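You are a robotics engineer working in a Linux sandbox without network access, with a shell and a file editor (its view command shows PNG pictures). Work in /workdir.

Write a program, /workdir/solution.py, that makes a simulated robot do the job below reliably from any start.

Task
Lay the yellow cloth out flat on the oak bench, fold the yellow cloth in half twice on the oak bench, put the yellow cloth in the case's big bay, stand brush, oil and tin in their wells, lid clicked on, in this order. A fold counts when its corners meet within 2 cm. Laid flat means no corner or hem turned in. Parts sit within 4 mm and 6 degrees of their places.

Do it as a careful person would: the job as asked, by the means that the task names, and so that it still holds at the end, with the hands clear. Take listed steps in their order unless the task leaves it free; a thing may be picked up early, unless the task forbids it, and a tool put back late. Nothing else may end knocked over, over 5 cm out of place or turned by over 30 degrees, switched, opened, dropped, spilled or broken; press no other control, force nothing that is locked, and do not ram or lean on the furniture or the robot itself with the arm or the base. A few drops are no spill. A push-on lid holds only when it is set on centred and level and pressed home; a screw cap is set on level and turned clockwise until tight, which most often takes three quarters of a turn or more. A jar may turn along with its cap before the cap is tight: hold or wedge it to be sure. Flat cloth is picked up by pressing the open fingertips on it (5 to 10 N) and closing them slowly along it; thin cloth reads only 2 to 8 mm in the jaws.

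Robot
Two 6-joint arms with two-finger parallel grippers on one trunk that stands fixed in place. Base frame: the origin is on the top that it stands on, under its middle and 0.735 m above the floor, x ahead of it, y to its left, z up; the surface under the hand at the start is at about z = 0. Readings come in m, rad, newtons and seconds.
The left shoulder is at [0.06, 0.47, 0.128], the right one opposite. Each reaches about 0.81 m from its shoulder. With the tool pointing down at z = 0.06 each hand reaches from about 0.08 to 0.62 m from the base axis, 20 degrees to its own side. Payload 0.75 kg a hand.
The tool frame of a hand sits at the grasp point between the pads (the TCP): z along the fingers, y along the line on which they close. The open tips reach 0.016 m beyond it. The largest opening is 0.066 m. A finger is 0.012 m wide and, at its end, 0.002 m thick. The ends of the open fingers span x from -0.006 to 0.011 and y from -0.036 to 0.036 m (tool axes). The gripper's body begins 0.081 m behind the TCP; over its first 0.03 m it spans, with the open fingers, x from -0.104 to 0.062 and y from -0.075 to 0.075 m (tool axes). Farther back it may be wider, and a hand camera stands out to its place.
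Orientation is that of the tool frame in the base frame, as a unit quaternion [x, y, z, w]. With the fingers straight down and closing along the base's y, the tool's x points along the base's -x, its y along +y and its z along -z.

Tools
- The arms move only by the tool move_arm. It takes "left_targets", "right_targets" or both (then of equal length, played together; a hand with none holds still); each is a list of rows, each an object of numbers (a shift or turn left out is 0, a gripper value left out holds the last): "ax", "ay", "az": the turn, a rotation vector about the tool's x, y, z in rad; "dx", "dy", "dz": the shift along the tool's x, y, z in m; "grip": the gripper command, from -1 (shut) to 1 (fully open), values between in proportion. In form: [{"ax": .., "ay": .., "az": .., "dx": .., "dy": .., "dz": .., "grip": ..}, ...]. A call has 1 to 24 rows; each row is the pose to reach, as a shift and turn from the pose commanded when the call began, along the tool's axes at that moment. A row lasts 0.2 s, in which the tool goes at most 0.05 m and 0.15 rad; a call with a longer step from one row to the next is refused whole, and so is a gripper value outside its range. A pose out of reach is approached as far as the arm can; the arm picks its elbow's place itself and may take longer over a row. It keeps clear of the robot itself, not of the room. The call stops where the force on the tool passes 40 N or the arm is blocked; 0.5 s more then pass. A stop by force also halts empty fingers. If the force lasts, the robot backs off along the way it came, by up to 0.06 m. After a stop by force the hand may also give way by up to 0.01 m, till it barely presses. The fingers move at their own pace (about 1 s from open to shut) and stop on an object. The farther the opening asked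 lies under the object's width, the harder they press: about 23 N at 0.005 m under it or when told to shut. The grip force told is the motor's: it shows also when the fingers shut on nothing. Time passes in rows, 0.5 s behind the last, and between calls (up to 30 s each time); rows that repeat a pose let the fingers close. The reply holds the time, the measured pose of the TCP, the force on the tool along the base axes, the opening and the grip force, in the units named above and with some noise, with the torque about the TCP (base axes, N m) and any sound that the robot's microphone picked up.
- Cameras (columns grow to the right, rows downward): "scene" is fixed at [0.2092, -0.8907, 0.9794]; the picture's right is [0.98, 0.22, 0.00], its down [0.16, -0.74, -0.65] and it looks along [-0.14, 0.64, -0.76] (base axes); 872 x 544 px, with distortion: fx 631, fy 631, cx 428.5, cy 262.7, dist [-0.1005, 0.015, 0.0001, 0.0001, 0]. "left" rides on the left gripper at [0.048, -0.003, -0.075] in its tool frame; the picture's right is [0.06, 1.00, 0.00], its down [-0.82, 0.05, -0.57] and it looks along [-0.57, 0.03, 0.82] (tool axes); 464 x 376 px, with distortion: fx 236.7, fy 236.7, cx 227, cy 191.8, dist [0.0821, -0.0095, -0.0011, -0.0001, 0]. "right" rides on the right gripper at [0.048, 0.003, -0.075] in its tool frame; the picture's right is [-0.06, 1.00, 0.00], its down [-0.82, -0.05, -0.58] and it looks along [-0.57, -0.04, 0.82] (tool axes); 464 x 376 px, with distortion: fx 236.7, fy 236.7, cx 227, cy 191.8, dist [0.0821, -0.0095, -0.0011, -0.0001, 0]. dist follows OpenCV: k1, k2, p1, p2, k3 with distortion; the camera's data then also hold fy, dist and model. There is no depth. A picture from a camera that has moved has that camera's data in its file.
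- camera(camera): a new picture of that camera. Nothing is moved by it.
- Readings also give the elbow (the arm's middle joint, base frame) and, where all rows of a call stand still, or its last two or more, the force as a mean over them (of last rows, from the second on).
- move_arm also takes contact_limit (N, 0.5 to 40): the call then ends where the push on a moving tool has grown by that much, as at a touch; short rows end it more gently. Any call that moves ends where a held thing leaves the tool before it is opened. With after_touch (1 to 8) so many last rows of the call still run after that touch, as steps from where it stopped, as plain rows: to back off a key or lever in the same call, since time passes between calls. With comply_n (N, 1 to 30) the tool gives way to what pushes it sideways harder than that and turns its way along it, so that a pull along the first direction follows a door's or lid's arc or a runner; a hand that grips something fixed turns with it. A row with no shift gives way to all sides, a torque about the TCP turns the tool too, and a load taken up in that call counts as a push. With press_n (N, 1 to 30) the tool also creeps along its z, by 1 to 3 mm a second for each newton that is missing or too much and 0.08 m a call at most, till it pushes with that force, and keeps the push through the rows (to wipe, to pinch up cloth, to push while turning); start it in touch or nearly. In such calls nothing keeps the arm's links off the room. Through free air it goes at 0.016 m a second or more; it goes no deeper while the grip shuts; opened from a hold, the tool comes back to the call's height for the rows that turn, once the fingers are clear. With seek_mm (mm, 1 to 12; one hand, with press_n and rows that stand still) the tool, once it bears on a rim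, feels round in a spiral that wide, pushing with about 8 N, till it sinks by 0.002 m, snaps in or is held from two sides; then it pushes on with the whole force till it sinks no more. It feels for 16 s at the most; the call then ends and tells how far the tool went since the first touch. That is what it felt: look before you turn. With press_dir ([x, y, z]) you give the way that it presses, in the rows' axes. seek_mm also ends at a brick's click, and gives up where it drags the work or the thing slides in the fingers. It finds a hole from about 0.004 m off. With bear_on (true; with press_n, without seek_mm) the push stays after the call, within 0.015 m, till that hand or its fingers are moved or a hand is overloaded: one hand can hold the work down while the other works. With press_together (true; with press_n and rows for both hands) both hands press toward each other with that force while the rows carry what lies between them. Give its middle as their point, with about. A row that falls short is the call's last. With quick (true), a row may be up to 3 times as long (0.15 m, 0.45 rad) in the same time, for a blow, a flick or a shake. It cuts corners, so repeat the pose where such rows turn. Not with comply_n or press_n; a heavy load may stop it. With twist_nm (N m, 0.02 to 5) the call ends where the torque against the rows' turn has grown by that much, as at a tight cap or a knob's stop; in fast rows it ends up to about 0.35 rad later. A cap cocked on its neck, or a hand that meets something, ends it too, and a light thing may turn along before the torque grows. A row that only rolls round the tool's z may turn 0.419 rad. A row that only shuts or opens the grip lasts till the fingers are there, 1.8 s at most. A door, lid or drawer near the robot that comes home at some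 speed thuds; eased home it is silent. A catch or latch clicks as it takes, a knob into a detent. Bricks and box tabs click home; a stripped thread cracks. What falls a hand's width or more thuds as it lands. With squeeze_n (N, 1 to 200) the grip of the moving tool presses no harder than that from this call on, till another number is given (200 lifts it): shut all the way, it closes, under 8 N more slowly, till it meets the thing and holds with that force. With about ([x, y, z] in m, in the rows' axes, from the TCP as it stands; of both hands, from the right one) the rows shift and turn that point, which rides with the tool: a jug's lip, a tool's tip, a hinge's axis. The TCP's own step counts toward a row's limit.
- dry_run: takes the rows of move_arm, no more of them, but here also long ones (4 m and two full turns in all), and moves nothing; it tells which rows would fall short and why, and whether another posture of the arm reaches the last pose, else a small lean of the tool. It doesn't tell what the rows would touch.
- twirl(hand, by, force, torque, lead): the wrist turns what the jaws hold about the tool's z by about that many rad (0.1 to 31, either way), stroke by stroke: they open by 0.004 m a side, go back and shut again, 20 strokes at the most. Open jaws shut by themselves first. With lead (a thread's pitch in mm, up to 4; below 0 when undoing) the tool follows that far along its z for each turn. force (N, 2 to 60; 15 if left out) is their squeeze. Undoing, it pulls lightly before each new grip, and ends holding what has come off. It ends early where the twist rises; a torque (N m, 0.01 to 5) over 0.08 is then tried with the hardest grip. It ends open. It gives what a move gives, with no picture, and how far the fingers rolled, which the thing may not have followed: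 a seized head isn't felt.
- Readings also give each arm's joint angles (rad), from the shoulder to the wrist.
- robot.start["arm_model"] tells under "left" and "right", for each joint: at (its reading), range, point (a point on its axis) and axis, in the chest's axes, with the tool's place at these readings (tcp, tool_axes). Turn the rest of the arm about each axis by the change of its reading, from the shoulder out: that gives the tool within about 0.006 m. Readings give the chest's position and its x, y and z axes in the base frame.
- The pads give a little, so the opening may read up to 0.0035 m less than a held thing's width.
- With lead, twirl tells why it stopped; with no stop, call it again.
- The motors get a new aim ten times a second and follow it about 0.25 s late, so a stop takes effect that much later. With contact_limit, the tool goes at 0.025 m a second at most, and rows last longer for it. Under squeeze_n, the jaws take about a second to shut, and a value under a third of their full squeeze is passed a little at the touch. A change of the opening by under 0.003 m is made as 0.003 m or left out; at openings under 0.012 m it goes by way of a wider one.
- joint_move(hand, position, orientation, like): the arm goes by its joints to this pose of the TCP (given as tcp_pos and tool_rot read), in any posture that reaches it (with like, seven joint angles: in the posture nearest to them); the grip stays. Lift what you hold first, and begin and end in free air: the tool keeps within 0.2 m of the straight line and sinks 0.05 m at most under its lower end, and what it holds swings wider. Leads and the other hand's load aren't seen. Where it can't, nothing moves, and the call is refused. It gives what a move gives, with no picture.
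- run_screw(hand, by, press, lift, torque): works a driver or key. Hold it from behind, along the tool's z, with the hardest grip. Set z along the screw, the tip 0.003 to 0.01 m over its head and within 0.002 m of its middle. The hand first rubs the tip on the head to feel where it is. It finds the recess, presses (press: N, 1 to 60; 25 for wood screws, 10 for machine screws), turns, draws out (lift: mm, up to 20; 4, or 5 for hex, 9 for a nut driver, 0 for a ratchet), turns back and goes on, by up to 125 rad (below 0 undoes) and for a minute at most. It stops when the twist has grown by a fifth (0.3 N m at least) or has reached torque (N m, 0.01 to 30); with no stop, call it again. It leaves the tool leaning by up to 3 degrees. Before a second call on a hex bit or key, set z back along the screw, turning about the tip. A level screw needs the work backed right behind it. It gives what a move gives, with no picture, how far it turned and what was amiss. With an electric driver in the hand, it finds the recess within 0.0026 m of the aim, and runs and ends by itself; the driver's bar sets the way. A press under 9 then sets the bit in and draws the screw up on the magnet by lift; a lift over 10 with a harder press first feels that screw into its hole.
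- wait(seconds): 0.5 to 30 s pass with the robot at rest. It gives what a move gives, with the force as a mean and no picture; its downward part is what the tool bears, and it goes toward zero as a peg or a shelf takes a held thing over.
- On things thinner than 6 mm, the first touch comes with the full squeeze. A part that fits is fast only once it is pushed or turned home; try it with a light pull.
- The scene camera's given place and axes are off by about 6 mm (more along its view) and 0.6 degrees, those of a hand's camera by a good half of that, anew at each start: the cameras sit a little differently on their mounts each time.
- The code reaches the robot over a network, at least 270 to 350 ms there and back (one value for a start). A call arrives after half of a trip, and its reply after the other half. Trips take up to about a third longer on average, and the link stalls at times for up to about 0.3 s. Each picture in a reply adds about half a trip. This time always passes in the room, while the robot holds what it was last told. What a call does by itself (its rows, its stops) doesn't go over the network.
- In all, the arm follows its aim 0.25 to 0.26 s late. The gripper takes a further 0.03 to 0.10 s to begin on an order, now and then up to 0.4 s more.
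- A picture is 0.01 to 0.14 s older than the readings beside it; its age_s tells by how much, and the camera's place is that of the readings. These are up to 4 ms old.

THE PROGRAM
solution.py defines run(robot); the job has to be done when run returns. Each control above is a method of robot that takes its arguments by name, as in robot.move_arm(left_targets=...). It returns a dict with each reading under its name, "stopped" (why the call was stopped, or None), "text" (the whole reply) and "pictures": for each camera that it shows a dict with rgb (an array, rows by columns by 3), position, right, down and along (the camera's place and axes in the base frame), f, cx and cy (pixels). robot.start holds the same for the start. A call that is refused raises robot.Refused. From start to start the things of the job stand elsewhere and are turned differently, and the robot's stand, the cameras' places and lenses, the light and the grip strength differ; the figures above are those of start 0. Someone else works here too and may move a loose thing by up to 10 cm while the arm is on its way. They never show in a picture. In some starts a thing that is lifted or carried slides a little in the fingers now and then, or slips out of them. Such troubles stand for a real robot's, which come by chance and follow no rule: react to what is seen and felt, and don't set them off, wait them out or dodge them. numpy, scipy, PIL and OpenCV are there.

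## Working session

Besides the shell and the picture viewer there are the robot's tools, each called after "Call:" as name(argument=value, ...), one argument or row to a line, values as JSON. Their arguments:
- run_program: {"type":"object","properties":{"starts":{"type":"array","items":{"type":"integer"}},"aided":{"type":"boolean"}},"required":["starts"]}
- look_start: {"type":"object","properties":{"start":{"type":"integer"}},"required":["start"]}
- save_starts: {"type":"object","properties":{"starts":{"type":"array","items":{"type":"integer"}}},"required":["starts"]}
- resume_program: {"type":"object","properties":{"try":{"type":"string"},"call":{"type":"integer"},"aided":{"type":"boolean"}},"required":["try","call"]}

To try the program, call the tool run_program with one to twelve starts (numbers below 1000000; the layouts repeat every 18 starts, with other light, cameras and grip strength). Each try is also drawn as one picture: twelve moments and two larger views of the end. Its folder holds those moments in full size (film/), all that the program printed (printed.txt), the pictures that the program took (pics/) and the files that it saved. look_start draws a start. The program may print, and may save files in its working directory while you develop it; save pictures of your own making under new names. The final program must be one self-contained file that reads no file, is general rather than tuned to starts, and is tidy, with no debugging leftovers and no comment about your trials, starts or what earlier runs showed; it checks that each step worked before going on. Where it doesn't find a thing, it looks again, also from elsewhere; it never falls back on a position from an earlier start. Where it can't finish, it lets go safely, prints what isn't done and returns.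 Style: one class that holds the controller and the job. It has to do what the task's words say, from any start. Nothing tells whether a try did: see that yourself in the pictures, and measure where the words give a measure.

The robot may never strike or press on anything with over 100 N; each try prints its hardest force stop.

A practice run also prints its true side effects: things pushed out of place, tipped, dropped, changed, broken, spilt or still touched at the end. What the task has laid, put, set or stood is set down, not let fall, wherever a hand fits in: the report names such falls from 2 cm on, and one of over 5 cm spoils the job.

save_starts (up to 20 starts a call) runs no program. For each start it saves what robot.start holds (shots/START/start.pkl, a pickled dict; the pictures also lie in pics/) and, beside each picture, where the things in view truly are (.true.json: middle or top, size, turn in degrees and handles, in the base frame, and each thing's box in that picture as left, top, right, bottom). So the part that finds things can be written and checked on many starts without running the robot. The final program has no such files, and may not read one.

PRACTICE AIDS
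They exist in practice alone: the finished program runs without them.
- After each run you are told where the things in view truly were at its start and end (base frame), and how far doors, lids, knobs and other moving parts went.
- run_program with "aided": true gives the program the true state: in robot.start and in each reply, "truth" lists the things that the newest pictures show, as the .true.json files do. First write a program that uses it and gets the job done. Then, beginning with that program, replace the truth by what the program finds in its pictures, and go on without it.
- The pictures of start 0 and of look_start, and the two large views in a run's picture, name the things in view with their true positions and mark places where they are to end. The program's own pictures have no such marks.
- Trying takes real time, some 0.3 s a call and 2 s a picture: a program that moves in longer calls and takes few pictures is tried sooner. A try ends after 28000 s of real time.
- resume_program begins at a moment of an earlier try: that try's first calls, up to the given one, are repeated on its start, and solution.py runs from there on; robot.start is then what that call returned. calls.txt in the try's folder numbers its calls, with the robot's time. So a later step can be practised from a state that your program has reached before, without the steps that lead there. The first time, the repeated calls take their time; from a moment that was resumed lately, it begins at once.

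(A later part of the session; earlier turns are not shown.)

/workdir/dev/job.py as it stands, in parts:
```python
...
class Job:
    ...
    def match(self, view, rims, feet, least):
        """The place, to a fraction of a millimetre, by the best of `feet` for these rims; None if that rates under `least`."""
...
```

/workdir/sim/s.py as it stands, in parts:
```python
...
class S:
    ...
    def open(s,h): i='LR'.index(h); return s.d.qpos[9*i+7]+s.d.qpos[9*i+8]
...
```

```bash
cd /workdir/dev; cat > tm.py <<'E'
import sys,re
for run in sys.argv[1:]:
    out=[]; last=0
    for l in open(f'/workdir/runs/{run}/log.txt'):
        m=re.match(r'\[(\d+) t=(\d+) rt=(\d+)\] (.*)',l)
        if not m: continue
        t=int(m.group(2)); x=m.group(4)
        k=None
        for pat,name in (('case \[ ?0\.2','cal'),('CHECKPOINT cleared','clear'),('STATE','SURVEY'),('pinch left','pl'),('pinch right','pr'),('CLOTH span','hang'),('CLOTH ironed','i'),('CLOTH after','stroke'),('CLOTH half','half'),('CLOTH down','down'),('CLOTH folded','rel'),('CLOTH slid','shove'),('CLOTH smooth','sm'),('CLOTH in ','in'),('PACK','pack'),('END','end')):
            if re.match(pat,x) and (name!='cal' or not out): k=name
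        if k: out.append(f'{k}{t-last}'); last=t
    print(run,' '.join(out),'total',last,'real',m.group(3))
E
python3 tm.py 076_start6 076_start9 076_start8 2>/dev/null; python3 tm.py 073_start0 049_start0 2>/dev/null| cut -c1-200; sed -n 1,275p parts/20_calib.py
```

```text
076_start6 cal6 clear110 SURVEY12 pl22 pr17 hang19 SURVEY30 pl12 pr15 hang15 i18 i3 i3 SURVEY28 pl13 pr13 half13 down7 i20 i3 i3 rel1 SURVEY21 pl13 pr18 down21 rel3 SURVEY19 sm19 sm8 shove18 SURVEY9 stroke29 SURVEY18 pr19 in10 i9 i3 sm13 sm9 sm8 SURVEY2 pack0 pack93 pack94 pack121 end521 total 1481 real 2726
076_start9 cal6 clear143 SURVEY14 pl22 pr15 hang18 SURVEY29 pl12 pr14 hang14 i18 i3 i3 SURVEY17 pl17 pr15 hang9 i19 i2 i3 SURVEY18 pl11 pr14 half13 down7 i19 i3 i2 rel2 SURVEY19 pl13 pr13 down20 rel3 SURVEY14 sm12 sm8 shove17 SURVEY9 stroke29 SURVEY16 pr19 in10 i9 i3 sm12 sm8 sm8 SURVEY3 pack0 pack96 pack95 pack87 end433 total 1438 real 2701
076_start8 cal5 clear92 SURVEY14 pl20 pr18 hang19 SURVEY30 pl11 pr15 hang12 SURVEY32 pl13 pr14 hang8 SURVEY32 stroke28 stroke31 SURVEY20 pl11 pr12 half13 down6 i19 i3 i3 rel1 SURVEY26 shove13 SURVEY14 pl12 pr17 down19 rel4 SURVEY10 sm11 sm8 shove17 SURVEY9 stroke28 SURVEY16 pr19 in10 i8 i3 sm13 sm8 sm8 SURVEY2 pack0 pack97 pack89 pack88 end113 total 1144 real 2358
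073_start0 cal6 SURVEY3 pl17 pr17 hang12 SURVEY37 pl11 pr12 hang8 i17 i3 i3 SURVEY24 pl13 pr14 hang8 i18 i3 i3 SURVEY28 pl12 pr15 hang8 i18 i3 i3 SURVEY24 pl17 pr18 hang19 i18 i3 i3 SURVEY25 pl18 pr15
049_start0 cal5 total 5 real 49
    # ------------------------------------------------------------------ pictures

    def look(self, camera):
        """A new view: the picture, its colours against those of the bench, and the camera's true pose."""
        picture = self.call("camera", camera=camera)["pictures"][camera]
        return self.make_view(camera, picture)

    def make_view(self, camera, picture):
        axes = np.column_stack([picture["right"], picture["down"], picture["along"]])
        view = SimpleNamespace(
            camera=camera, rgb=np.asarray(picture["rgb"]), dist=np.array(picture.get("dist", np.zeros(5)), float),
            lens=np.array([[picture["f"], 0, picture["cx"]], [0, picture.get("fy", picture["f"]), picture["cy"]],
                           [0, 0, 1]], float),
            given=(np.array(picture["position"], float), turn(turn_of(axes))))
        if camera in HANDS:
            offset, mount = self.arms[camera].mount
            rotation = view.given[1] @ mount.T
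            view.angles = self.inverse(camera, view.given[0] - rotation @ offset, rotation)
            view.opening = self.opening(camera)
        self.locate(view, self.errors[camera])
        self.colour(view)
        return view

    def locate(self, view, errors):
        """Set a view's camera pose for these calibration errors."""
        if view.camera in HANDS:
            offset, mount = self.arms[view.camera].mount
            view.tool = position, rotation = self.true_tool(view.camera, view.angles, errors)
            view.pos = position + rotation @ (offset + errors[12:15])
            view.rot = rotation @ turn(errors[9:12]) @ mount
        else:
            view.pos, view.rot = view.given[0] + errors[3:], turn(errors[:3]) @ view.given[1]

    def colour(self, view):
        """Add maps of brightness, redness and yellowness relative to the bench's wood, and of the robot."""
        smooth = cv2.GaussianBlur(view.rgb.astype(np.float32), (0, 0), 0.7)
        red, green, blue = np.moveaxis(np.log(smooth + 6), -1, 0)
        fingers = self.finger_mask(view) if view.camera in HANDS else np.zeros(red.shape, np.uint8)
        view.fingers, view.tones = fingers, {}
        bench = project(view, grid((0.0, 0.55), (-0.5, 0.55), 0.005, 0.0).reshape(-1, 3))
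        bench = bench[in_picture(view, bench) & (sample(fingers, bench) == 0)]
        tones = np.c_[sample(red - green, bench), sample(green - blue, bench), sample(green, bench)]
        if view.camera not in self.wood:
            self.wood[view.camera] = np.median(tones[(tones[:, 0] > 0.15) & (tones[:, 1] < 0.75)], axis=0)
        wood = self.wood[view.camera].copy()
        tones = tones[(np.abs(tones[:, :2] - wood[:2]) < [0.08, 0.12]).all(1)]
        if len(tones) > 50:
            wood[2] = np.median(tones[:, 2])
        view.light = smooth[..., 1] / np.exp(wood[2])
        view.redness, view.yellowness = red - green - wood[0], green - blue - wood[1]
        view.case_red = ((view.redness - view.yellowness > 0.3) & (view.redness > 0.06)).astype(np.uint8)
        grey = (view.light < 0.75) & (view.redness < -0.1) & (view.yellowness < -0.12)
        view.robot = cv2.dilate(cv2.morphologyEx(grey.astype(np.uint8), cv2.MORPH_OPEN, disc(1)), disc(2)) | fingers

    def finger_mask(self, view):
        """The part of a hand camera's picture that its own fingers cover."""
        mask = np.zeros(view.rgb.shape[:2], np.uint8)
        position, rotation = view.tool
        for side in (-1, 1):
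            outline = np.array([[0.008, 0.045, -0.022], [0.008, 0.0255, -0.005], [0.008, 0.002, 0.016],
                                [0.008, 0, 0.016], [-0.0019, 0, 0.016], [-0.0079, 0, -0.02], [-0.0135, 0, -0.054],
                                [-0.0135, 0.03, -0.054], [0.0, 0.06, -0.04]])
            outline[:, 1] = side * (outline[:, 1] + view.opening / 2)
            points = np.vstack([np.linspace(a, b, 4) for a, b in zip(outline, outline[1:])])
            cv2.fillPoly(mask, [np.round(project(view, position + points @ rotation.T)).astype(np.int32)], 1)
        if view.opening < 0.01:
            cv2.fillConvexPoly(mask, cv2.convexHull(cv2.findNonZero(mask)), 1)
        return cv2.dilate(mask, disc(3))

    # ------------------------------------------------------------------ calibration

    def from_case(self, points, case=None):
        """Base-frame position of points given in the case's frame."""
        x, y, yaw = self.case if case is None else case
        return np.asarray(points) @ about_z(yaw).T + [x, y, 0.0]

    def case_edges(self, view):
        """Borders of the case's red parts as this view sees them, in the case's frame."""
        eye = (view.pos - at(self.case, 0.0)) @ about_z(self.case[2])
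        long, wide = CASE_HALF
        inner_long, inner_wide = long - CASE_WALL, wide - CASE_WALL
        edges = []
        for side in (1, -1):
            z = 0.0 if side * eye[0] > long else CASE_RIM
            edges.append(edge_line([side * long, -0.1, z], [side * long, 0.1, z], [side, 0, 0], 20))
            z = 0.0 if side * eye[1] > wide else CASE_RIM
            edges.append(edge_line([-0.145, side * wide, z], [0.145, side * wide, z], [0, side, 0], 28))
            z = (CASE_FLOOR if side > 0 else CASE_BLOCK) if side * eye[0] < inner_long else CASE_RIM
            edges.append(edge_line([side * inner_long, -0.085, z], [side * inner_long, 0.085, z], [-side, 0, 0], 16))
            for start, end, floor, count in ((-0.03, 0.13, CASE_FLOOR, 16), (-0.14, -0.08, CASE_BLOCK, 6)):
                z = floor if side * eye[1] < inner_wide else CASE_RIM
                edges.append(edge_line([start, side * inner_wide, z], [end, side * inner_wide, z], [0, -side, 0], count))
        edges += [edge_ring(np.array([x, y, CASE_BLOCK]), radius, 24) for x, y, radius in WELLS.values()]
        return np.concatenate(edges, axis=1)

    def sight_case(self, view, reach):
        """Match the case's edges in a view."""
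        def gate(spots, across):
            clear = sample(view.robot, spots) < 0.3
            if reach > 4:
                inside = np.maximum.reduce([sample(view.case_red, spots - k * across) for k in (2, 4, 7)])
                return clear & (inside > 0.5) & (sample(view.case_red, spots + 3 * across) < 0.5)
            return clear

        local = self.case_edges(view)
        edges = local @ about_z(self.case[2]).T
        edges[0] = self.from_case(local[0])
        found, pixels, normals = find_edges(view, edges, view.light, reach, 0.05, gate)
        return SimpleNamespace(view=view, thing="case", points=local[0][found], pixels=pixels[found],
                               normals=normals[found])

    def sight_fingers(self, view, reach):
        """Match the outline of the open fingertips, which ties the camera to the gripper."""
        edges = []
        for side in (-1, 1):
            y = side * view.opening / 2
            edges += [edge_line([0.006, y, 0.016], [0.0001, y, 0.016], [0, -side, 0], 6),
                      edge_line([-0.0025, y, 0.0124], [-0.0079, y, -0.02], [0, -side, 0], 10),
                      edge_line([0.008, y + side * 0.0055, 0.01285], [0.008, y + side * 0.0255, -0.005], [0, 0, 1], 8)]
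        local = np.concatenate(edges, axis=1)
        position, rotation = view.tool
        edges = local @ rotation.T
        edges[0] += position
        found, pixels, normals = find_edges(view, edges, np.minimum(view.light, 1.0), reach, 0.08)
        return SimpleNamespace(view=view, thing="fingers", points=local[0][found], pixels=pixels[found],
                               normals=normals[found])

    def misfit(self, sighting, case):
        """Pixel distances between the edges found in a sighting and those of the model."""
        if sighting.thing == "case":
            points = self.from_case(sighting.points, case)
        else:
            points = sighting.view.tool[0] + sighting.points @ sighting.view.tool[1].T
        return ((project(sighting.view, points) - sighting.pixels) * sighting.normals).sum(1)

    def adjust(self, sightings, tolerance=1.0, rounds=8):
        """Fit the errors of arms and cameras, and the place of the case, to these sightings of it and of the fingers."""
        cameras = [camera for camera in self.errors if any(s.view.camera == camera for s in sightings)]
        start = [self.case] + [self.errors[camera] for camera in cameras]
        spread = np.concatenate([[0.05, 0.05, 0.2]] + [ARM_SPREAD if camera in HANDS else SCENE_SPREAD for camera in cameras])
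        expected = np.concatenate([self.case] + [0 * self.errors[camera] for camera in cameras])
        cuts = np.cumsum([len(part) for part in start])[:-1]

        def unpack(values):
            case, *errors = np.split(values, cuts)
            return case, dict(zip(cameras, errors))

        def residuals(values):
            case, errors = unpack(values)
            parts = [2.0 * (values - expected) / spread]
            for sighting in sightings:
                self.locate(sighting.view, errors[sighting.view.camera])
                off = self.misfit(sighting, case) / tolerance
                parts.append(np.sign(off) * np.sqrt(np.log1p(off**2)))
            return np.concatenate(parts)

        self.case, errors = unpack(least_squares(residuals, np.concatenate(start), x_scale=spread, max_nfev=rounds).x)
        self.errors.update(errors)
        for sighting in sightings:
            self.locate(sighting.view, self.errors[sighting.view.camera])

    def match_case(self, view, reaches):
        """Find the case's edges in a view whose pose is still rough, by a fit of that camera alone."""
        guess = (view.pos, view.rot)
        best = None
        tilts = [(0, 0)] + [(a, b) for a in (-0.07, 0, 0.07) for b in (-0.07, 0, 0.07) if (a or b) and reaches[0] > 20]
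        for tilt in tilts:
            change = np.r_[guess[1] @ [*tilt, 0.0], np.zeros(3)]

            def residuals(values, sighting=None, weight=1.0):
                view.pos, view.rot = guess[0] + values[3:], turn(values[:3]) @ guess[1]
                if sighting:
                    return np.r_[self.misfit(sighting, self.case), weight * values / np.repeat([0.06, 0.02], 3)]

            for reach in reaches:
                residuals(change)
                sighting = self.sight_case(view, reach)
                fit = least_squares(residuals, change, loss="cauchy", f_scale=max(0.5, reach / 6), x_scale=0.01,
                                    args=(sighting, reach / 4), max_nfev=12)
                change = fit.x
            good = np.abs(fit.fun[:-6]) < 1.2
            if best is None or good.sum() > len(best.points):
                best = sighting
                best.points, best.pixels, best.normals = sighting.points[good], sighting.pixels[good], sighting.normals[good]
        view.pos, view.rot = guess
        return best

    def spot_case(self, view):
        """Rough pose of the case from the red that a view shows, or None."""
        step = 0.004
        points = grid((-0.3, 0.8), (-0.75, 0.8), step, CASE_BLOCK)
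        pixels = project(view, points)
        red = sample(view.case_red, pixels)
        seen = in_picture(view, pixels) & (sample(view.robot, pixels) < 0.5)
        evidence = (seen * (red - 0.15)).astype(np.float32)
        offsets = grid((-0.22, 0.221), (-0.22, 0.221), step, 0.0)
        best = (0.0, None)
        for yaw in np.radians(np.arange(0, 360, 4)):
            local = offsets @ about_z(yaw)
            border = np.max(np.abs(local[..., :2]) - CASE_HALF, axis=-1)
            pattern = np.where(np.abs(border + 0.002) < 0.009, 1.0, np.where(border < 0.03, -0.3, 0.0))
            for x, y, radius in WELLS.values():
                pattern[norm(local[..., :2] - [x, y]) < radius] = 1.0
            scores = cv2.matchTemplate(evidence, pattern.astype(np.float32), cv2.TM_CCORR)
            ix, iy = np.unravel_index(scores.argmax(), scores.shape)
            if scores[ix, iy] > best[0]:
                best = (scores[ix, iy], np.r_[points[ix, iy, :2] + 0.22, wrap(yaw)])
        return best[1] if best[0] > 250 else None

    def aim(self, hand, tip, target, yaw):
        """Aim a hand's camera from `tip` at `target`, as near to this yaw as the joints allow."""
        tip = np.asarray(tip, float)
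        for shift in (0.0, 0.3, -0.3, 0.6, -0.6):
            rotation = hand_viewing(tip, target, yaw + shift)
            if self.slack(hand, tip, rotation) > 0.05:
                return not self.travel(hand, tip, rotation, OPEN, height=0.1)
        return False

    def calibrate_on(self, hand, stations):
        """Look at the case from these (tip, target, yaw) and refit the calibration after each view."""
        used = 0
        for tip, target, yaw in stations:
            if not self.aim(hand, tip, target, yaw):
                continue
            self.call("wait", seconds=0.5)
            view = self.look(hand)
            if not used:
                for reach in (14, 8, 3):
                    fingers = self.sight_fingers(view, reach)
                    self.adjust([fingers], tolerance=reach / 3)
                self.sightings.append(fingers)
                self.colour(view)
            sighting = self.match_case(view, (30, 15, 8, 4, 3) if used < 2 else (15, 8, 4, 3))
            if len(sighting.points) > 60:
                used += 1
                self.sightings += [sighting, self.sight_fingers(view, 3)]
                self.adjust(self.sightings, tolerance=6.0, rounds=4)
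                self.adjust(self.sightings, rounds=5)
        if used < 3:
            raise Unfinished(f"the {hand} arm could not be calibrated on the case")

    def calibrate(self):
        for hand in HANDS:
            self.sync(hand)
        self.park(*HANDS)
        view = self.look("scene")
        self.case = self.spot_case(view)
        if self.case is None:
            raise Unfinished("the case was not found")
        self.sightings.append(self.match_case(view, (12, 8, 4, 3)))
        self.adjust(self.sightings, tolerance=4.0)
        self.adjust(self.sightings)
        yaw = self.case[2]
        spot = self.from_case
        self.calibrate_on("right", [(spot([0.0, 0, 0.23]), spot([-0.02, 0, 0]), yaw),
                                    (spot([-0.11, 0, 0.10]), spot([-0.10, 0, 0]), yaw),
                                    (spot([-0.09, -0.02, 0.12]), spot([-0.09, 0.01, 0]), yaw + 1.5),
                                    (spot([0.14, 0.0, 0.18]), spot([0.02, 0, 0]), yaw + 2.6),
                                    (spot([0.14, 0.15, 0.2]), spot([0.12, 0.12, 0]), yaw - 1.9),
                                    (spot([-0.05, 0.22, 0.16]), spot([-0.04, 0.18, 0]), yaw - 1.3)])
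        self.park("right")
        self.calibrate_on("left", [(spot([0.0, 0.2, 0.2]), spot([0.0, 0.0, 0]), yaw - 1.57),
                                   (spot([-0.07, 0.18, 0.11]), spot([-0.04, 0.04, 0]), yaw - 0.9),
                                   (spot([0.14, 0.27, 0.16]), spot([0.0, 0.02, 0]), yaw - 2.3),
                                   (spot([0.05, 0.4, 0.25]), spot([0.02, 0.15, 0]), yaw - 1.4),
                                   (spot([-0.05, 0.44, 0.15]), spot([-0.02, 0.25, 0]), yaw - 1.4)])

    def park(self, *hands):
        """Take hands to their own ends of the bench, out of the other's way and of the scene camera's."""
        for hand in hands:
            yaw = -0.3 * (hand == "right")
            tip = at(SHOULDERS[hand] + 0.36 * along(yaw), 0.22)
            if norm(self.pose(hand)[0] - tip) > 0.02:
                self.travel(hand, tip, hand_down(yaw))
```

```bash
cd /workdir/dev; wc -l parts/*; cat parts/00_head* parts/10_motion*
```

```text
   300 parts/00_head.py
   333 parts/10_motion.py
   275 parts/20_calib.py
   129 parts/30_cloth_see.py
   398 parts/40_cloth_do.py
   255 parts/45_fold.py
   146 parts/50_things_see.py
   275 parts/60_things_do.py
    33 parts/90_work.py
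  2144 total
"""Lay out and fold the cloth, then pack cloth, brush, oil and tin into the care case.

The joint readings are off by some degrees, so the program first calibrates both arms and all
cameras on the case. From then on every pose is the true pose of the middle between the fingertips.
"""
from itertools import combinations, product
from types import SimpleNamespace

import cv2
import numpy as np
from scipy.ndimage import gaussian_filter1d, map_coordinates, minimum_filter1d
from scipy.optimize import least_squares
from scipy.spatial.transform import Rotation

HANDS = ("left", "right")
UP = np.array([0.0, 0.0, 1.0])

# The robot.
TIP = np.array([0.003, 0.0, 0.016])  # middle between the fingertips, tool frame
OPEN = 0.066
FINGERS_DOWN = np.diag([-1.0, 1.0, -1.0])
VIEW_ANGLE = 0.38  # between the fingers' direction and the camera's best line of sight
ELBOW_LIMIT = 0.555  # the bench stands in a corner: an elbow's y stays under this
# Balls (x, y, z, radius; from the fingertips, tool axes) that enclose a gripper.
GRIPPER = np.array([[0, 0, -0.014, 0.018], [0.047, 0, -0.098, 0.018], [-0.085, 0, -0.125, 0.034], [-0.04, 0, -0.135, 0.025],
                    [0, 0, -0.16, 0.04], [0, 0, -0.215, 0.045]]
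                   + [[0, side * y, z, radius] for side in (1, -1) for y, z, radius in
                      ((0.022, -0.04, 0.026), (0.03, -0.075, 0.027), (0.052, -0.108, 0.028), (0.018, -0.112, 0.033))])
MAST_RADIUS = 0.05  # the trunk's mast stands on the origin
SHOULDERS = {"left": np.array([0.06, 0.47]), "right": np.array([0.06, -0.47])}
# Spread of an arm's errors: joint offsets, base shift, turn and shift of the camera on its mount.
ARM_SPREAD = np.r_[np.radians([2, 1, 1, 3, 2, 2]), [0.005] * 3, [0.007] * 3, [0.004] * 3]
SCENE_SPREAD = np.r_[[0.012] * 3, [0.008] * 3]

# The bench.
BACK_WALL = 0.61
BENCH_MIDDLE, BENCH_HALF = np.array([0.19, 0.03]), np.array([0.35, 0.57])  # of the part where things may stand
# Where (x, y, yaw) the left hand looks for the things from; the right one's places are mirrored.
LOOKOUTS = ((0.25, 0.25, -1.6), (0.25, 0.2, 1.6), (0.3, 0.35, 0.8), (0.25, 0.1, 0.8), (0.35, 0.4, -2.8), (0.15, 0.25, -2.8),
            (0.25, 0.2, -2.0), (0.3, 0.35, 0.4), (0.35, 0.15, -0.8))
STORE_SPOTS = [np.array(spot) for spot in product(np.arange(0.28, 0.49, 0.025), (0.4, 0.45, 0.5))]
RELAY_SPOTS = ((0.22, -0.02), (0.3, 0.0), (0.2, 0.06), (0.3, 0.05))  # which both hands reach

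# The case in its own frame: x points from the wells to the big bay.
CASE_HALF = (0.158, 0.114)
CASE_WALL, CASE_RIM, CASE_FLOOR, CASE_BLOCK = 0.004, 0.031, 0.004, 0.020
BAY_MIDDLE, BAY_HALF = np.array([0.047, 0.0, CASE_FLOOR]), np.array([0.107, 0.11])
WELLS = {"brush": (-0.1115, -0.068, 0.022), "oil": (-0.1115, -0.005, 0.016), "tin": (-0.1115, 0.065, 0.027)}

# The things: radius, height, and the height and width at which the fingertips take them. They are known by their level rims:
# height, radius, the arc that shows (rad, to both sides of the camera) and the tone inside. `base` shows when they are held.
THINGS = {"tin": SimpleNamespace(radius=0.026, height=0.025, hold=0.017, width=0.052,
                                 rims=((0.025, 0.0244, 0.1, 1.45, "wax"), (0.025, 0.0244, 1.7, 3.05, "wax")),
                                 base=((0.0, 0.026, 0.05, 0.9, "bright"),)),
          "lid": SimpleNamespace(radius=0.0285, height=0.012, hold=0.004, width=0.057,
                                 rims=((0.012, 0.0281, 0.1, 1.45, "blue"), (0.012, 0.0281, 1.7, 3.05, "blue")),
                                 base=((0.012, 0.0281, 0.05, 1.0, "blue"),)),
          "oil": SimpleNamespace(radius=0.015, height=0.080, hold=0.035, width=0.030,
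                                 rims=((0.08, 0.009, 1.3, 3.05, "grey"), (0.05, 0.0147, 1.2, 1.9, "amber")),
                                 base=((0.0, 0.015, 0.05, 0.9, "yellow"),)),
          "brush": SimpleNamespace(radius=0.021, height=0.064, hold=0.04, width=0.027,
                                   rims=((0.0157, 0.021, 0.05, 0.6, "wood"), (0.0157, 0.021, 0.6, 1.1, "wood"),
                                         (0.0, 0.0208, 0.05, 1.0, "bristle")),
                                   base=((0.0157, 0.021, 0.05, 0.9, "bright"),))}
LID_SEAT = 0.016  # of the lid's lower rim over the tin's foot, once it has clicked

# The cloth.
LAYER, PRESSED_LAYER = 0.002, 0.00115  # its thickness
ATTEMPTS, ROUNDS = 4, 14  # at the whole cloth job, and at spreading in each of them
CLOTH_SPOT = np.array([0.29, 0.04])  # the middle of the bench, where both hands reach
PACKET_SPOT = np.array([0.285, -0.005])  # where it lies folded in front of the bay
MAP_RANGE = ((-0.1, 0.63), (-0.42, 0.48))  # of the bench, mapped at 1 mm
# Hand positions (x, z) that lay hanging cloth down toward the robot and away from it; the hem is dragged straight first.
LAY_NEAR = ((0.55, 0.335), (0.52, 0.3), (0.39, 0.25), (0.31, 0.19), (0.225, 0.09), (0.18, 0.03), (0.165, 0.012))
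LAY_FAR = ((0.11, 0.335), (0.125, 0.3), (0.25, 0.252), (0.32, 0.19), (0.405, 0.09), (0.45, 0.025), (0.475, 0.011))
CORNER_SPOTS = (-0.008, 0.006, 0.02)  # where a released corner is pressed flat, outward of the pinch
# Where one hand pins the cloth, and the way of the fingertip that strokes a corner flat: along one hem, and in from it.
HEM_STROKE = ((-0.23, 0.03), (-0.062, 0.022), (-0.03, 0.02), (-0.008, 0.007), (0.012, -0.003))
CROSS_STROKE = ((-0.125, 0.125), (-0.055, 0.055), (-0.03, 0.03), (-0.008, 0.008), (0.005, -0.005))
SMOOTH_ROLL = 0.035  # jaws that smooth the cloth lean by this much, so that the pinning finger bears harder
PINS = ((0.2, 0.0), (0.45, 0.0), (0.45, 1.3), (0.45, -1.3), (0.7, 1.3), (0.7, -1.3))  # leans and yaws of the pinning hand
# The first fold: where the hands turn back, how far apart they are, and how far behind the corners beneath they end.
TURNING_POINT, FOLD_SPAN, FIRST_INSET = np.array([0.145, 0.045]), 0.278, 0.023
# Hand positions (x from the turning point, z, share of the turn to look) that lay the lower half down.
LOWER_HALF = ((0.37, 0.34, 0.0), (0.32, 0.3, 0.0), (0.25, 0.27, 0.0), (0.18, 0.25, 0.3), (0.09, 0.205, 0.7),
              (0.0, 0.15, 1.0), (0.035, 0.14, 1.0))
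# The second fold: how far the carried corners are from their goal, how high, the share of the jaws' turn, their lean and splay.
SECOND_INSET = (0.031, 0.022)
FOLD_ARC = ((0.139, 0.12, 0.5, 0.2, 0.55), (0.139, 0.12, 0.6, -0.45, 0.55), (0.094, 0.11, 0.9, -0.35, 0.4),
            (0.062, 0.09, 1.0, -0.15, 0.15), (0.034, 0.062, 1.0, 0.0, 0.0), (0.006, 0.036, 1.0, 0.0, 0.0),
            (0.0, 0.017, 1.0, 0.0, 0.0))
# How the jaws let go of turned-over corners: outward of the pinch, height and opening.
UNROLL = ((0.002, 0.02, 0.012), (0.006, 0.026, 0.03), (0.008, 0.032, 0.05), (0.008, 0.032, 0.05), (0.0, 0.05, 0.05), (0.0, 0.08, 0.044))


class Unfinished(Exception):
    """A step could not be done."""


def turn(vector):
    """Rotation matrix of a rotation vector."""
    return cv2.Rodrigues(np.asarray(vector, float))[0]


def turn_of(matrix):
    """Rotation vector of a rotation matrix."""
    return Rotation.from_matrix(matrix).as_rotvec()


def about_y(angle):
    c, s = np.cos(angle), np.sin(angle)
    return np.array([[c, 0, s], [0, 1, 0], [-s, 0, c]])


def about_z(angle):
    c, s = np.cos(angle), np.sin(angle)
    return np.array([[c, -s, 0], [s, c, 0], [0, 0, 1]])


def unit(vector):
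    vector = np.asarray(vector, float)
    return vector / (np.linalg.norm(vector, axis=-1, keepdims=True) + 1e-12)


def norm(vector):
    return np.linalg.norm(vector, axis=-1)


def heading(vector):
    return float(np.arctan2(vector[1], vector[0]))


def along(angle):
    return np.array([np.cos(angle), np.sin(angle)])


def wrap(angle):
    return (angle + np.pi) % (2 * np.pi) - np.pi


def at(xy, z):
    return np.array([xy[0], xy[1], z], float)


def hand_down(yaw, lean=(0.0, 0.0)):
    """Fingers down and closing across `yaw`, which the camera faces; `lean` tips them that way (rad)."""
    return turn([lean[1], -lean[0], 0.0]) @ about_z(yaw) @ FINGERS_DOWN


def hand_viewing(tip, target, yaw):
    """A hand at `tip` whose camera has `target` in the clear part of its picture, short of the fingers."""
    way = np.asarray(target) - tip
    aside = VIEW_ANGLE - np.arctan2(0.048, norm(way) + 0.091)
    return hand_down(yaw, unit(way[:2]) * np.arctan2(norm(way[:2]), -way[2])) @ about_y(aside)


def project(view, points):
    """Pixels at which a view shows points of the base frame."""
    local = (np.asarray(points, float) - view.pos) @ view.rot
    depth = np.maximum(local[..., 2], 1e-3)
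    x, y = local[..., 0] / depth, local[..., 1] / depth
    r2 = np.minimum(x * x + y * y, 3.0)
    k1, k2, p1, p2, k3 = view.dist
    radial = 1 + r2 * (k1 + r2 * (k2 + r2 * k3))
    u = x * radial + 2 * p1 * x * y + p2 * (r2 + 2 * x * x)
    v = y * radial + 2 * p2 * x * y + p1 * (r2 + 2 * y * y)
    return np.stack([view.lens[0, 0] * u + view.lens[0, 2], view.lens[1, 1] * v + view.lens[1, 2]], -1)


def on_plane(view, pixels, z):
    """Points at height z that a view shows at these pixels."""
    flat = cv2.undistortPoints(np.asarray(pixels, float).reshape(-1, 1, 2), view.lens, view.dist).reshape(-1, 2)
    rays = np.c_[flat, np.ones(len(flat))] @ view.rot.T
    return view.pos + rays * ((z - view.pos[2]) / np.minimum(rays[:, 2], -1e-3))[:, None]


def sample(image, pixels, outside=0.0):
    return map_coordinates(image, [pixels[..., 1], pixels[..., 0]], order=1, cval=outside, output=np.float32)


def in_picture(view, pixels, margin=3):
    height, width = view.rgb.shape[:2]
    return ((pixels > margin) & (pixels < [width - 1 - margin, height - 1 - margin])).all(-1)


def grid(x_range, y_range, step, z):
    """Points of a level plane as an array [ix, iy, 3]."""
    x, y = np.meshgrid(np.arange(*x_range, step), np.arange(*y_range, step), indexing="ij")
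    return np.stack([x, y, np.full_like(x, z)], -1)


def around(point, reach, step):
    """Level points in a square round a point."""
    span = (-reach, reach + step / 2)
    return point + grid(span, span, step, 0.0).reshape(-1, 3)


def ramp(values, zero, one):
    return np.clip((values - zero) / (one - zero), 0, 1)


def disc(radius):
    return cv2.getStructuringElement(cv2.MORPH_ELLIPSE, (2 * radius + 1, 2 * radius + 1))


def edge_line(start, end, outward, count):
    """Points along a straight edge, its direction there, and the way to its outer side."""
    points = np.linspace(start, end, count)
    return np.stack([points, np.tile(unit(np.subtract(end, start)), (count, 1)), np.tile(outward, (count, 1))])


def edge_ring(middle, radius, count):
    """The same for a level circle."""
    angles = np.linspace(0, 2 * np.pi, count, endpoint=False)
    outward = np.c_[np.cos(angles), np.sin(angles), np.zeros(count)]
    return np.stack([middle + radius * outward, np.cross(UP, outward), outward])


def find_edges(view, edges, image, reach, least, gate=None):
    """Where `image` rises most toward the outer side of each model edge point, within `reach` pixels.

    Returns which points were found, their pixels and the edge normals in the picture.
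    """
    points, tangents, outward = edges
    pixels = project(view, points)
    ways = unit(project(view, points + 1e-3 * tangents) - pixels)
    normals = np.c_[-ways[:, 1], ways[:, 0]]
    normals *= np.sign(((project(view, points + 1e-3 * outward) - pixels) * normals).sum(1))[:, None]
    steps = np.arange(-reach, reach + 0.1, 0.5)
    across = normals[:, None]
    spots = pixels[:, None] + across * steps[:, None]
    rise = (sample(image, spots + across) - sample(image, spots - across)) * in_picture(view, spots)
    if gate is not None:
        rise *= gate(spots, across)
    rows, best = np.arange(len(points)), rise.argmax(1)
    inner = np.clip(best, 1, len(steps) - 2)
    before, peak, after = (rise[rows, inner + k] for k in (-1, 0, 1))
    shift = steps[inner] + 0.5 * np.clip(0.5 * (before - after) / np.minimum(before - 2 * peak + after, -1e-6), -1, 1)
    found = (best == inner) & (peak > least) & (before > 0) & (after > 0) & ((points - view.pos) @ view.rot[:, 2] > 0.02)
    return found, pixels + normals * shift[:, None], normals


def balls(tip, rotation):
    return tip + GRIPPER[:, :3] @ rotation.T


def hands_gap(one, another):
    """Clear distance between two grippers at these poses."""
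    return (norm(balls(*one)[:, None] - balls(*another)) - GRIPPER[:, 3] - GRIPPER[:, 3:]).min()


def room_gap(tip, rotation):
    """Clear distance of a gripper from the mast, the shoulders and the wall behind the bench."""
    middles = balls(tip, rotation)
    body = tip + rotation @ [-0.021, 0.0, -0.11]
    local = (np.array([at(shoulder, min(body[2], 0.19)) for shoulder in SHOULDERS.values()]) - body) @ rotation
    return min((np.minimum(norm(middles[:, :2]) - MAST_RADIUS, BACK_WALL - middles[:, 0]) - GRIPPER[:, 3]).min(),
               norm(np.maximum(np.abs(local) - [0.083, 0.075, 0.015], 0.0)).min() - 0.062)


def finger_points(tip, rotation, opening):
    """Points on the outer sides of the fingers."""
    outline = np.array([[x, side * (opening / 2 + y), z] for side in (1, -1) for x in (-0.006, 0.006)
                        for y, z in ((0.002, 0.0), (0.014, -0.011), (0.026, -0.021), (0.036, -0.03), (0.045, -0.038))])
    return tip + outline @ rotation.T


def other(hand):
    return HANDS[hand == "left"]


def map_points(cells):
    """Base-frame x, y of (row, column) cells of the bench's map."""
    return np.asarray(cells) * 0.001 + [MAP_RANGE[0][0], MAP_RANGE[1][0]]


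def resample(outline, step=0.001):
    """A closed outline with evenly spaced points."""
    closed = np.vstack([outline, outline[:1]])
    run = np.r_[0, np.cumsum(norm(np.diff(closed, axis=0)))]
    even = np.arange(0, run[-1], step)
    return np.c_[np.interp(even, run, closed[:, 0]), np.interp(even, run, closed[:, 1])]


def tip_angles(outline, reach):
    """Inner angle at each point of an anticlockwise outline, between the points `reach` steps before and after."""
    ahead, behind = np.roll(outline, -reach, 0) - outline, np.roll(outline, reach, 0) - outline
    return np.arctan2(cross(ahead, behind), (ahead * behind).sum(1)) % (2 * np.pi)


def cloth_tip(point, inward, layers=1, pointed=True, score=0.0, opening=0.042):
    """A place on the cloth's outline to pinch at, with the outer finger coming down `outside` beyond it."""
    return SimpleNamespace(point=point, inward=inward, layers=layers, pointed=pointed, score=score,
                           opening=opening, outside=0.01)


def cross(a, b):
    return a[..., 0] * b[..., 1] - a[..., 1] * b[..., 0]


class Job:
    """The controller and the job."""

    def __init__(self, robot):
< truncated lines 316-381 >
...)), np.arctan2(rest[2, 1], -rest[2, 0])])

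    def true_tool(self, hand, angles, errors):
        position, rotation = self.forward(hand, angles + errors[:6])
        return position + errors[6:9], rotation

    def pose(self, hand):
        """True pose of the fingertips."""
        position, rotation = self.true_tool(hand, self.inverse(hand, *self.read_tool(hand)), self.errors[hand])
        return position + rotation @ TIP, rotation

    def angles_for(self, hand, tip, rotation):
        """Joint readings at which the fingertips truly have this pose."""
        errors = self.errors[hand]
        return self.inverse(hand, tip - rotation @ TIP - errors[6:9], rotation) - errors[:6]

    def slack(self, hand, tip, rotation):
        """How far (rad) this pose keeps the joints from their ends, the arm from a stretch, the elbow from the room."""
        arm = self.arms[hand]
        angles = self.angles_for(hand, tip, rotation)
        elbow = arm.shoulder[1] + arm.links[0] * np.sin(angles[0]) * np.sin(angles[1])
        return min((angles - arm.limits[:, 0]).min(), (arm.limits[:, 1] - angles).min(),
                   angles[2] - 0.3, angles[4] - 0.2, 1.7 - abs(angles[3]), (ELBOW_LIMIT - elbow) / arm.links[0] + 0.05)

    def reachable(self, hand, tip, rotation, margin=0.1):
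        """This rotation, leant to or from the shoulder as far as the arm needs it to hold the fingertips there."""
        axis = np.cross(unit(at(np.asarray(tip)[:2] - SHOULDERS[hand], 0.0)), UP)
        best = (-np.inf, rotation)
        for lean, side in product(np.arange(0, 1.0, 0.05), (1, -1)):
            leant = turn(side * lean * axis) @ rotation
            best = max(best, (self.slack(hand, tip, leant), leant), key=lambda entry: entry[0])
            if best[0] > margin:
                break
        return best[1]

    def upright(self, hand, tip, yaw, lean=(0.0, 0.0)):
        """Fingers as nearly down as the arm can hold them there."""
        return self.reachable(hand, tip, hand_down(yaw, lean))

    def opening(self, hand):
        return self.reading[f"{hand}_opening"]

    # ------------------------------------------------------------------ motion

    def call(self, control, **arguments):
        reply = getattr(self.robot, control)(**arguments)
        if "left_tcp_pos" in reply:
            self.reading = reply
            self.heard += reply["text"].partition("heard:")[2]
        return reply

    def between(self, hand, start, end, count):
        """`count` poses on the straight way from one pose to another; big turns follow the joints."""
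        first, last = self.angles_for(hand, *start), self.angles_for(hand, *end)
        change = turn_of(start[1].T @ end[1])
        poses = []
        for share in np.arange(1, count + 1) / count:
            if abs(last[5] - first[5]) > 2.0 or norm(change) > 2.0:
                rotation = self.true_tool(hand, first + share * (last - first), self.errors[hand])[1]
            else:
                rotation = start[1] @ turn(share * change)
            poses.append((start[0] + share * (end[0] - start[0]), rotation))
        return poses

    def rows_needed(self, hand, start, end, step):
        rotations = [start[1]] + [rotation for _, rotation in self.between(hand, start, end, 6)]
        sweep = 6 * max(norm(turn_of(a.T @ b)) for a, b in zip(rotations, rotations[1:]))
        return max(1, int(np.ceil(max(norm(end[0] - start[0]) / step, sweep / 0.125))))

    def command_for(self, hand, angles, before):
        """Pose to command so that the soft joints, coming from `before`, end at `angles`."""
        arm = self.arms[hand]
        arm.drift = np.clip(arm.drift + (angles - before) / 0.004, -1, 1)
        out = np.sin(angles[1])
        sag = np.array([0, 0.013 + 0.014 * out, 0.007, 0, 0, 0])
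        friction = np.array([0.002, 0.011 + 0.007 * out, 0.005, 0.001, 0.002, 0.002])
        return self.forward(hand, angles - sag + friction * arm.drift)

    def move(self, ways, step=0.04, free=True, **options):
        """Take the hands together through waypoints: {hand: [(tip, rotation[, opening]), ...]}.

        `free` says that nothing holds the hands back (or along which axes): what they end off by is fed into the next move.
        Returns why the move stopped early, or None.
        """
        poses = {hand: [self.pose(hand)] for hand in ways}
        openings = {hand: [] for hand in ways}
        for points in zip(*ways.values()):
            ends = {hand: (np.asarray(point[0], float), point[1]) for hand, point in zip(ways, points)}
            count = max(self.rows_needed(hand, poses[hand][-1], ends[hand], step) for hand in ways)
            for hand, point in zip(ways, points):
                poses[hand] += self.between(hand, poses[hand][-1], ends[hand], count)
                openings[hand] += [point[2] if len(point) > 2 else None] * count
        commands = {}
        for hand in ways:
            angles = [self.angles_for(hand, *pose) for pose in poses[hand]]
            commands[hand] = [(*self.command_for(hand, now, before), opening)
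                              for before, now, opening in zip(angles, angles[1:], openings[hand])]
            self.arms[hand].goal = poses[hand][-1]
        stopped = self.send(commands, **options)
        if not stopped:
            for hand in ways:
                arm = self.arms[hand]
                off = (self.pose(hand)[0] - arm.goal[0]) * free
                if norm(off) < 0.03:
                    arm.command = (arm.command[0] + 0.7 * off, arm.command[1])
        return stopped

    def send(self, commands, **options):
        """Play commanded TCP poses {hand: [(position, rotation, opening), ...]} as rows of move_arm."""
        rows = {hand: [] for hand in commands}
        last = {hand: self.arms[hand].command for hand in commands}
        for targets in zip(*commands.values()):
            changes = {hand: (target[0] - last[hand][0], turn_of(last[hand][1].T @ target[1]))
                       for hand, target in zip(commands, targets)}
            count = max(int(max(norm(shift) / 0.048, norm(spin) / 0.145)) + 1 for shift, spin in changes.values())
            for hand, target in zip(commands, targets):
                shift, spin = changes[hand]
                rows[hand] += [(last[hand][0] + shift * k / count, last[hand][1] @ turn(spin * k / count), target[2])
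                               for k in range(1, count + 1)]
                last[hand] = target[:2]
        total = len(next(iter(rows.values())))
        size = int(np.ceil(total / np.ceil(total / 22)))
        for first in range(0, total, size):
            part = {hand: rows[hand][first:first + size] for hand in rows}
            reply = self.call("move_arm", **options,
                              **{f"{hand}_targets": [self.row(hand, *row) for row in part[hand]] for hand in part})
            for hand in part:
                self.track_command(hand, part[hand], reply)
            if reply["stopped"] or "hand out of reach" in reply["text"]:
                return reply["stopped"] or "out of reach"
        return None

    def row(self, hand, position, rotation, opening):
        origin, axes = self.arms[hand].command
        values = np.r_[axes.T @ (position - origin), turn_of(axes.T @ rotation)]
        row = dict(zip(("dx", "dy", "dz", "ax", "ay", "az"), values.tolist()))
        if opening is not None:
            row["grip"] = float(np.clip(2 * opening / OPEN - 1, -1, 1))
        return row

    def track_command(self, hand, rows, reply):
        """Keep track of the commanded pose, which the readings do not tell."""
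        arm = self.arms[hand]
        if f"{hand} hand out of reach" in reply["text"]:
            arm.command = self.read_tool(hand)
        elif reply["stopped"]:
            position, rotation = self.read_tool(hand)
            corners = [arm.command] + [row[:2] for row in rows]
            passed = [(a[0] + share * (b[0] - a[0]), a[1] @ turn(share * turn_of(a[1].T @ b[1])))
                      for a, b in zip(corners, corners[1:]) for share in np.linspace(0, 1, 9)]
            nearest = min(passed, key=lambda pose: norm(pose[0] - position) + 0.1 * norm(turn_of(pose[1].T @ rotation)))
            arm.command = nearest if norm(nearest[0] - position) < 0.02 else (position, rotation)
        else:
            arm.command = rows[-1][:2]

    def go(self, hand, *points, **options):
        """One hand through waypoints."""
        return self.move({hand: list(points)}, **options)

    def route(self, hand, start, end, height):
        """Waypoints from one pose to another: up to `height`, round the shoulder, and down."""
        shoulder = SHOULDERS[hand]
        ways = [tip[:2] - shoulder for tip, _ in (start, end)]
        first, last = (np.array([norm(way), heading(way), max(tip[2], height)]) for way, (tip, _) in zip(ways, (start, end)))
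        count = max(1, int(np.ceil(max(norm(ways[1] - ways[0]) / 0.12, abs(last[1] - first[1]) / 0.35))))
        points = []
        for (radius, angle, z), (_, turned) in zip(np.linspace(first, last, count + 1),
                                                   [start] + self.between(hand, start, end, count)):
            point = at(shoulder + radius * along(angle), z)
            points.append((point, self.reachable(hand, point, turned, 0.05)))
        return points[int(start[0][2] > height - 0.005):len(points) - int(end[0][2] > height - 0.005)] + [end]

    def clearance(self, points, spare=None):
        """Least distance of points from the case, the heap of cloth and the things on the bench, but for `spare`.

        A fourth column makes the points balls of that radius.
        """
        points, radii = points[:, :3], points[:, 3:].sum(1)
        gaps = [np.maximum(norm(points[:, :2] - foot[:2]) - THINGS[name].radius, points[:, 2] - foot[2] - THINGS[name].height) - radii
                for name, foot in self.feet.items() if name != spare and (name, spare) != ("tin", "lid")]
        if self.case is not None:
            local = np.abs((points - at(self.case, 0.0)) @ about_z(self.case[2]))
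            outside = (local[:, :2] - CASE_HALF).max(1)
            gaps.append(np.minimum(np.maximum(np.abs(outside + CASE_WALL / 2) - CASE_WALL / 2, points[:, 2] - CASE_RIM),
                                   np.maximum(outside, points[:, 2] - CASE_FLOOR)) - radii)
        if self.heap is not None:
            cells = (points[:, :2] - map_points((0, 0))) * 1000
            gaps.append(np.maximum(np.maximum(sample(self.heap, cells[:, ::-1], 1.0), points[:, 2] - 0.035) - radii, 0.002))
        return min((gap.min() for gap in gaps), default=1.0)

    def things_gap(self, tip, rotation, opening, spare=None):
        """The clearance of a gripper."""
        return min(self.clearance(np.c_[balls(tip, rotation), GRIPPER[:, 3]][1:], spare),
                   self.clearance(finger_points(tip, rotation, opening), spare))

    def way_gap(self, hand, points):
        """Least clearance of a hand, once under way, along these waypoints."""
        there = self.pose(other(hand))
        poses = [self.pose(hand)]
        for point in points:
            poses += self.between(hand, poses[-1], point, 3)
        return min(min(hands_gap(pose, there) - 0.01, room_gap(*pose), self.things_gap(*pose, OPEN),
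                       self.slack(hand, *pose) + 0.01) for pose in poses[1:])

    def travel(self, hand, tip, rotation, opening=None, height=0.14, **options):
        """One hand to a pose, over whatever stands on the bench and round the other hand."""
        start, end = self.pose(hand), (np.asarray(tip, float), rotation)
        way = self.route(hand, start, end, height)
        gap = self.way_gap(hand, way)
        wanted = min(0.012, self.way_gap(hand, [start]), hands_gap(end, self.pose(other(hand))) - 0.01,
                     room_gap(*end), self.things_gap(*end, OPEN)) - 0.003
        for reach, rise, angle in product((0.07, 0.14), (0.02, 0.1), np.arange(8) * np.pi / 4):
            if gap >= wanted:
                break
            shift = at(reach * along(angle), rise)
            leave, arrive = (start[0] + shift, start[1]), (end[0] + shift, end[1])
            for detour in ([leave] + self.route(hand, leave, end, height), self.route(hand, start, arrive, height) + [end]):
                gap, way = max((gap, way), (self.way_gap(hand, detour), detour), key=lambda entry: entry[0])
        if gap < wanted:
            self.note("tight way", hand, round(gap, 3), start[0], end[0], np.min([[hands_gap(p, self.pose(other(hand))), room_gap(*p), self.things_gap(*p, OPEN), self.slack(hand, *p)] for p in way], axis=0), self.angles_for(hand, *start), self.angles_for(hand, *end))
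        return self.go(hand, *[(*point, opening) for point in way], **options)

    def settle(self, *hands, within=0.001, tries=3):
        """Trim the hands onto their goals."""
        for _ in range(tries):
            off = [hand for hand in hands if norm(self.pose(hand)[0] - self.arms[hand].goal[0]) > within]
            if not off:
                return
            self.move({hand: [self.arms[hand].goal] for hand in off})

    def descend(self, hand, depth, step=0.002, push=3.5, trimmed=0.0):
        """Lower a hand from its goal in small steps until it bears with this force, or lags as if it did.

        For the first `trimmed` metres it is steered sideways too.
        """
        tip, rotation = self.arms[hand].goal
        forces, lags = [], []
        for drop in np.arange(step, depth + step / 2, step):
            stopped = self.go(hand, (tip - drop * UP, rotation), free=np.array([1, 1, 0]) * (drop < trimmed))
            forces.append(self.reading[f"{hand}_force"][2])
            lags.append(self.pose(hand)[0][2] - tip[2] + drop)
            friction = np.clip(np.median(forces[:3]), 4.5, 12.0)
            if stopped or forces[-1] > friction + push or lags[-1] > min(lags) + 0.005 + 0.0004 * push:
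                break
        self.note("descend", hand, np.round(forces, 0), np.round(np.array(lags) * 1000, 1)[-4:], self.pose(hand)[0])

    def set_jaws(self, hands, openings, **options):
        """Run the jaws through these openings while the hands keep their commanded poses."""
        return self.send({hand: [(*self.arms[hand].command, opening) for opening in openings] for hand in hands},
                         **options)

    def sync(self, hand):
        """Make the commanded pose known by a joint move to where the hand is."""
        arm = self.arms[hand]
        position, rotation = self.read_tool(hand)
        joints = np.insert((self.inverse(hand, position, rotation) - arm.zero) * arm.signs, 2, 0.0)
        try:
            self.call("joint_move", hand=hand, position=position.tolist(),
                      orientation=Rotation.from_matrix(rotation).as_quat().tolist(), like=joints.tolist())
        except self.robot.Refused:
            pass
        arm.command = (position, rotation)
        arm.goal = self.pose(hand)
```

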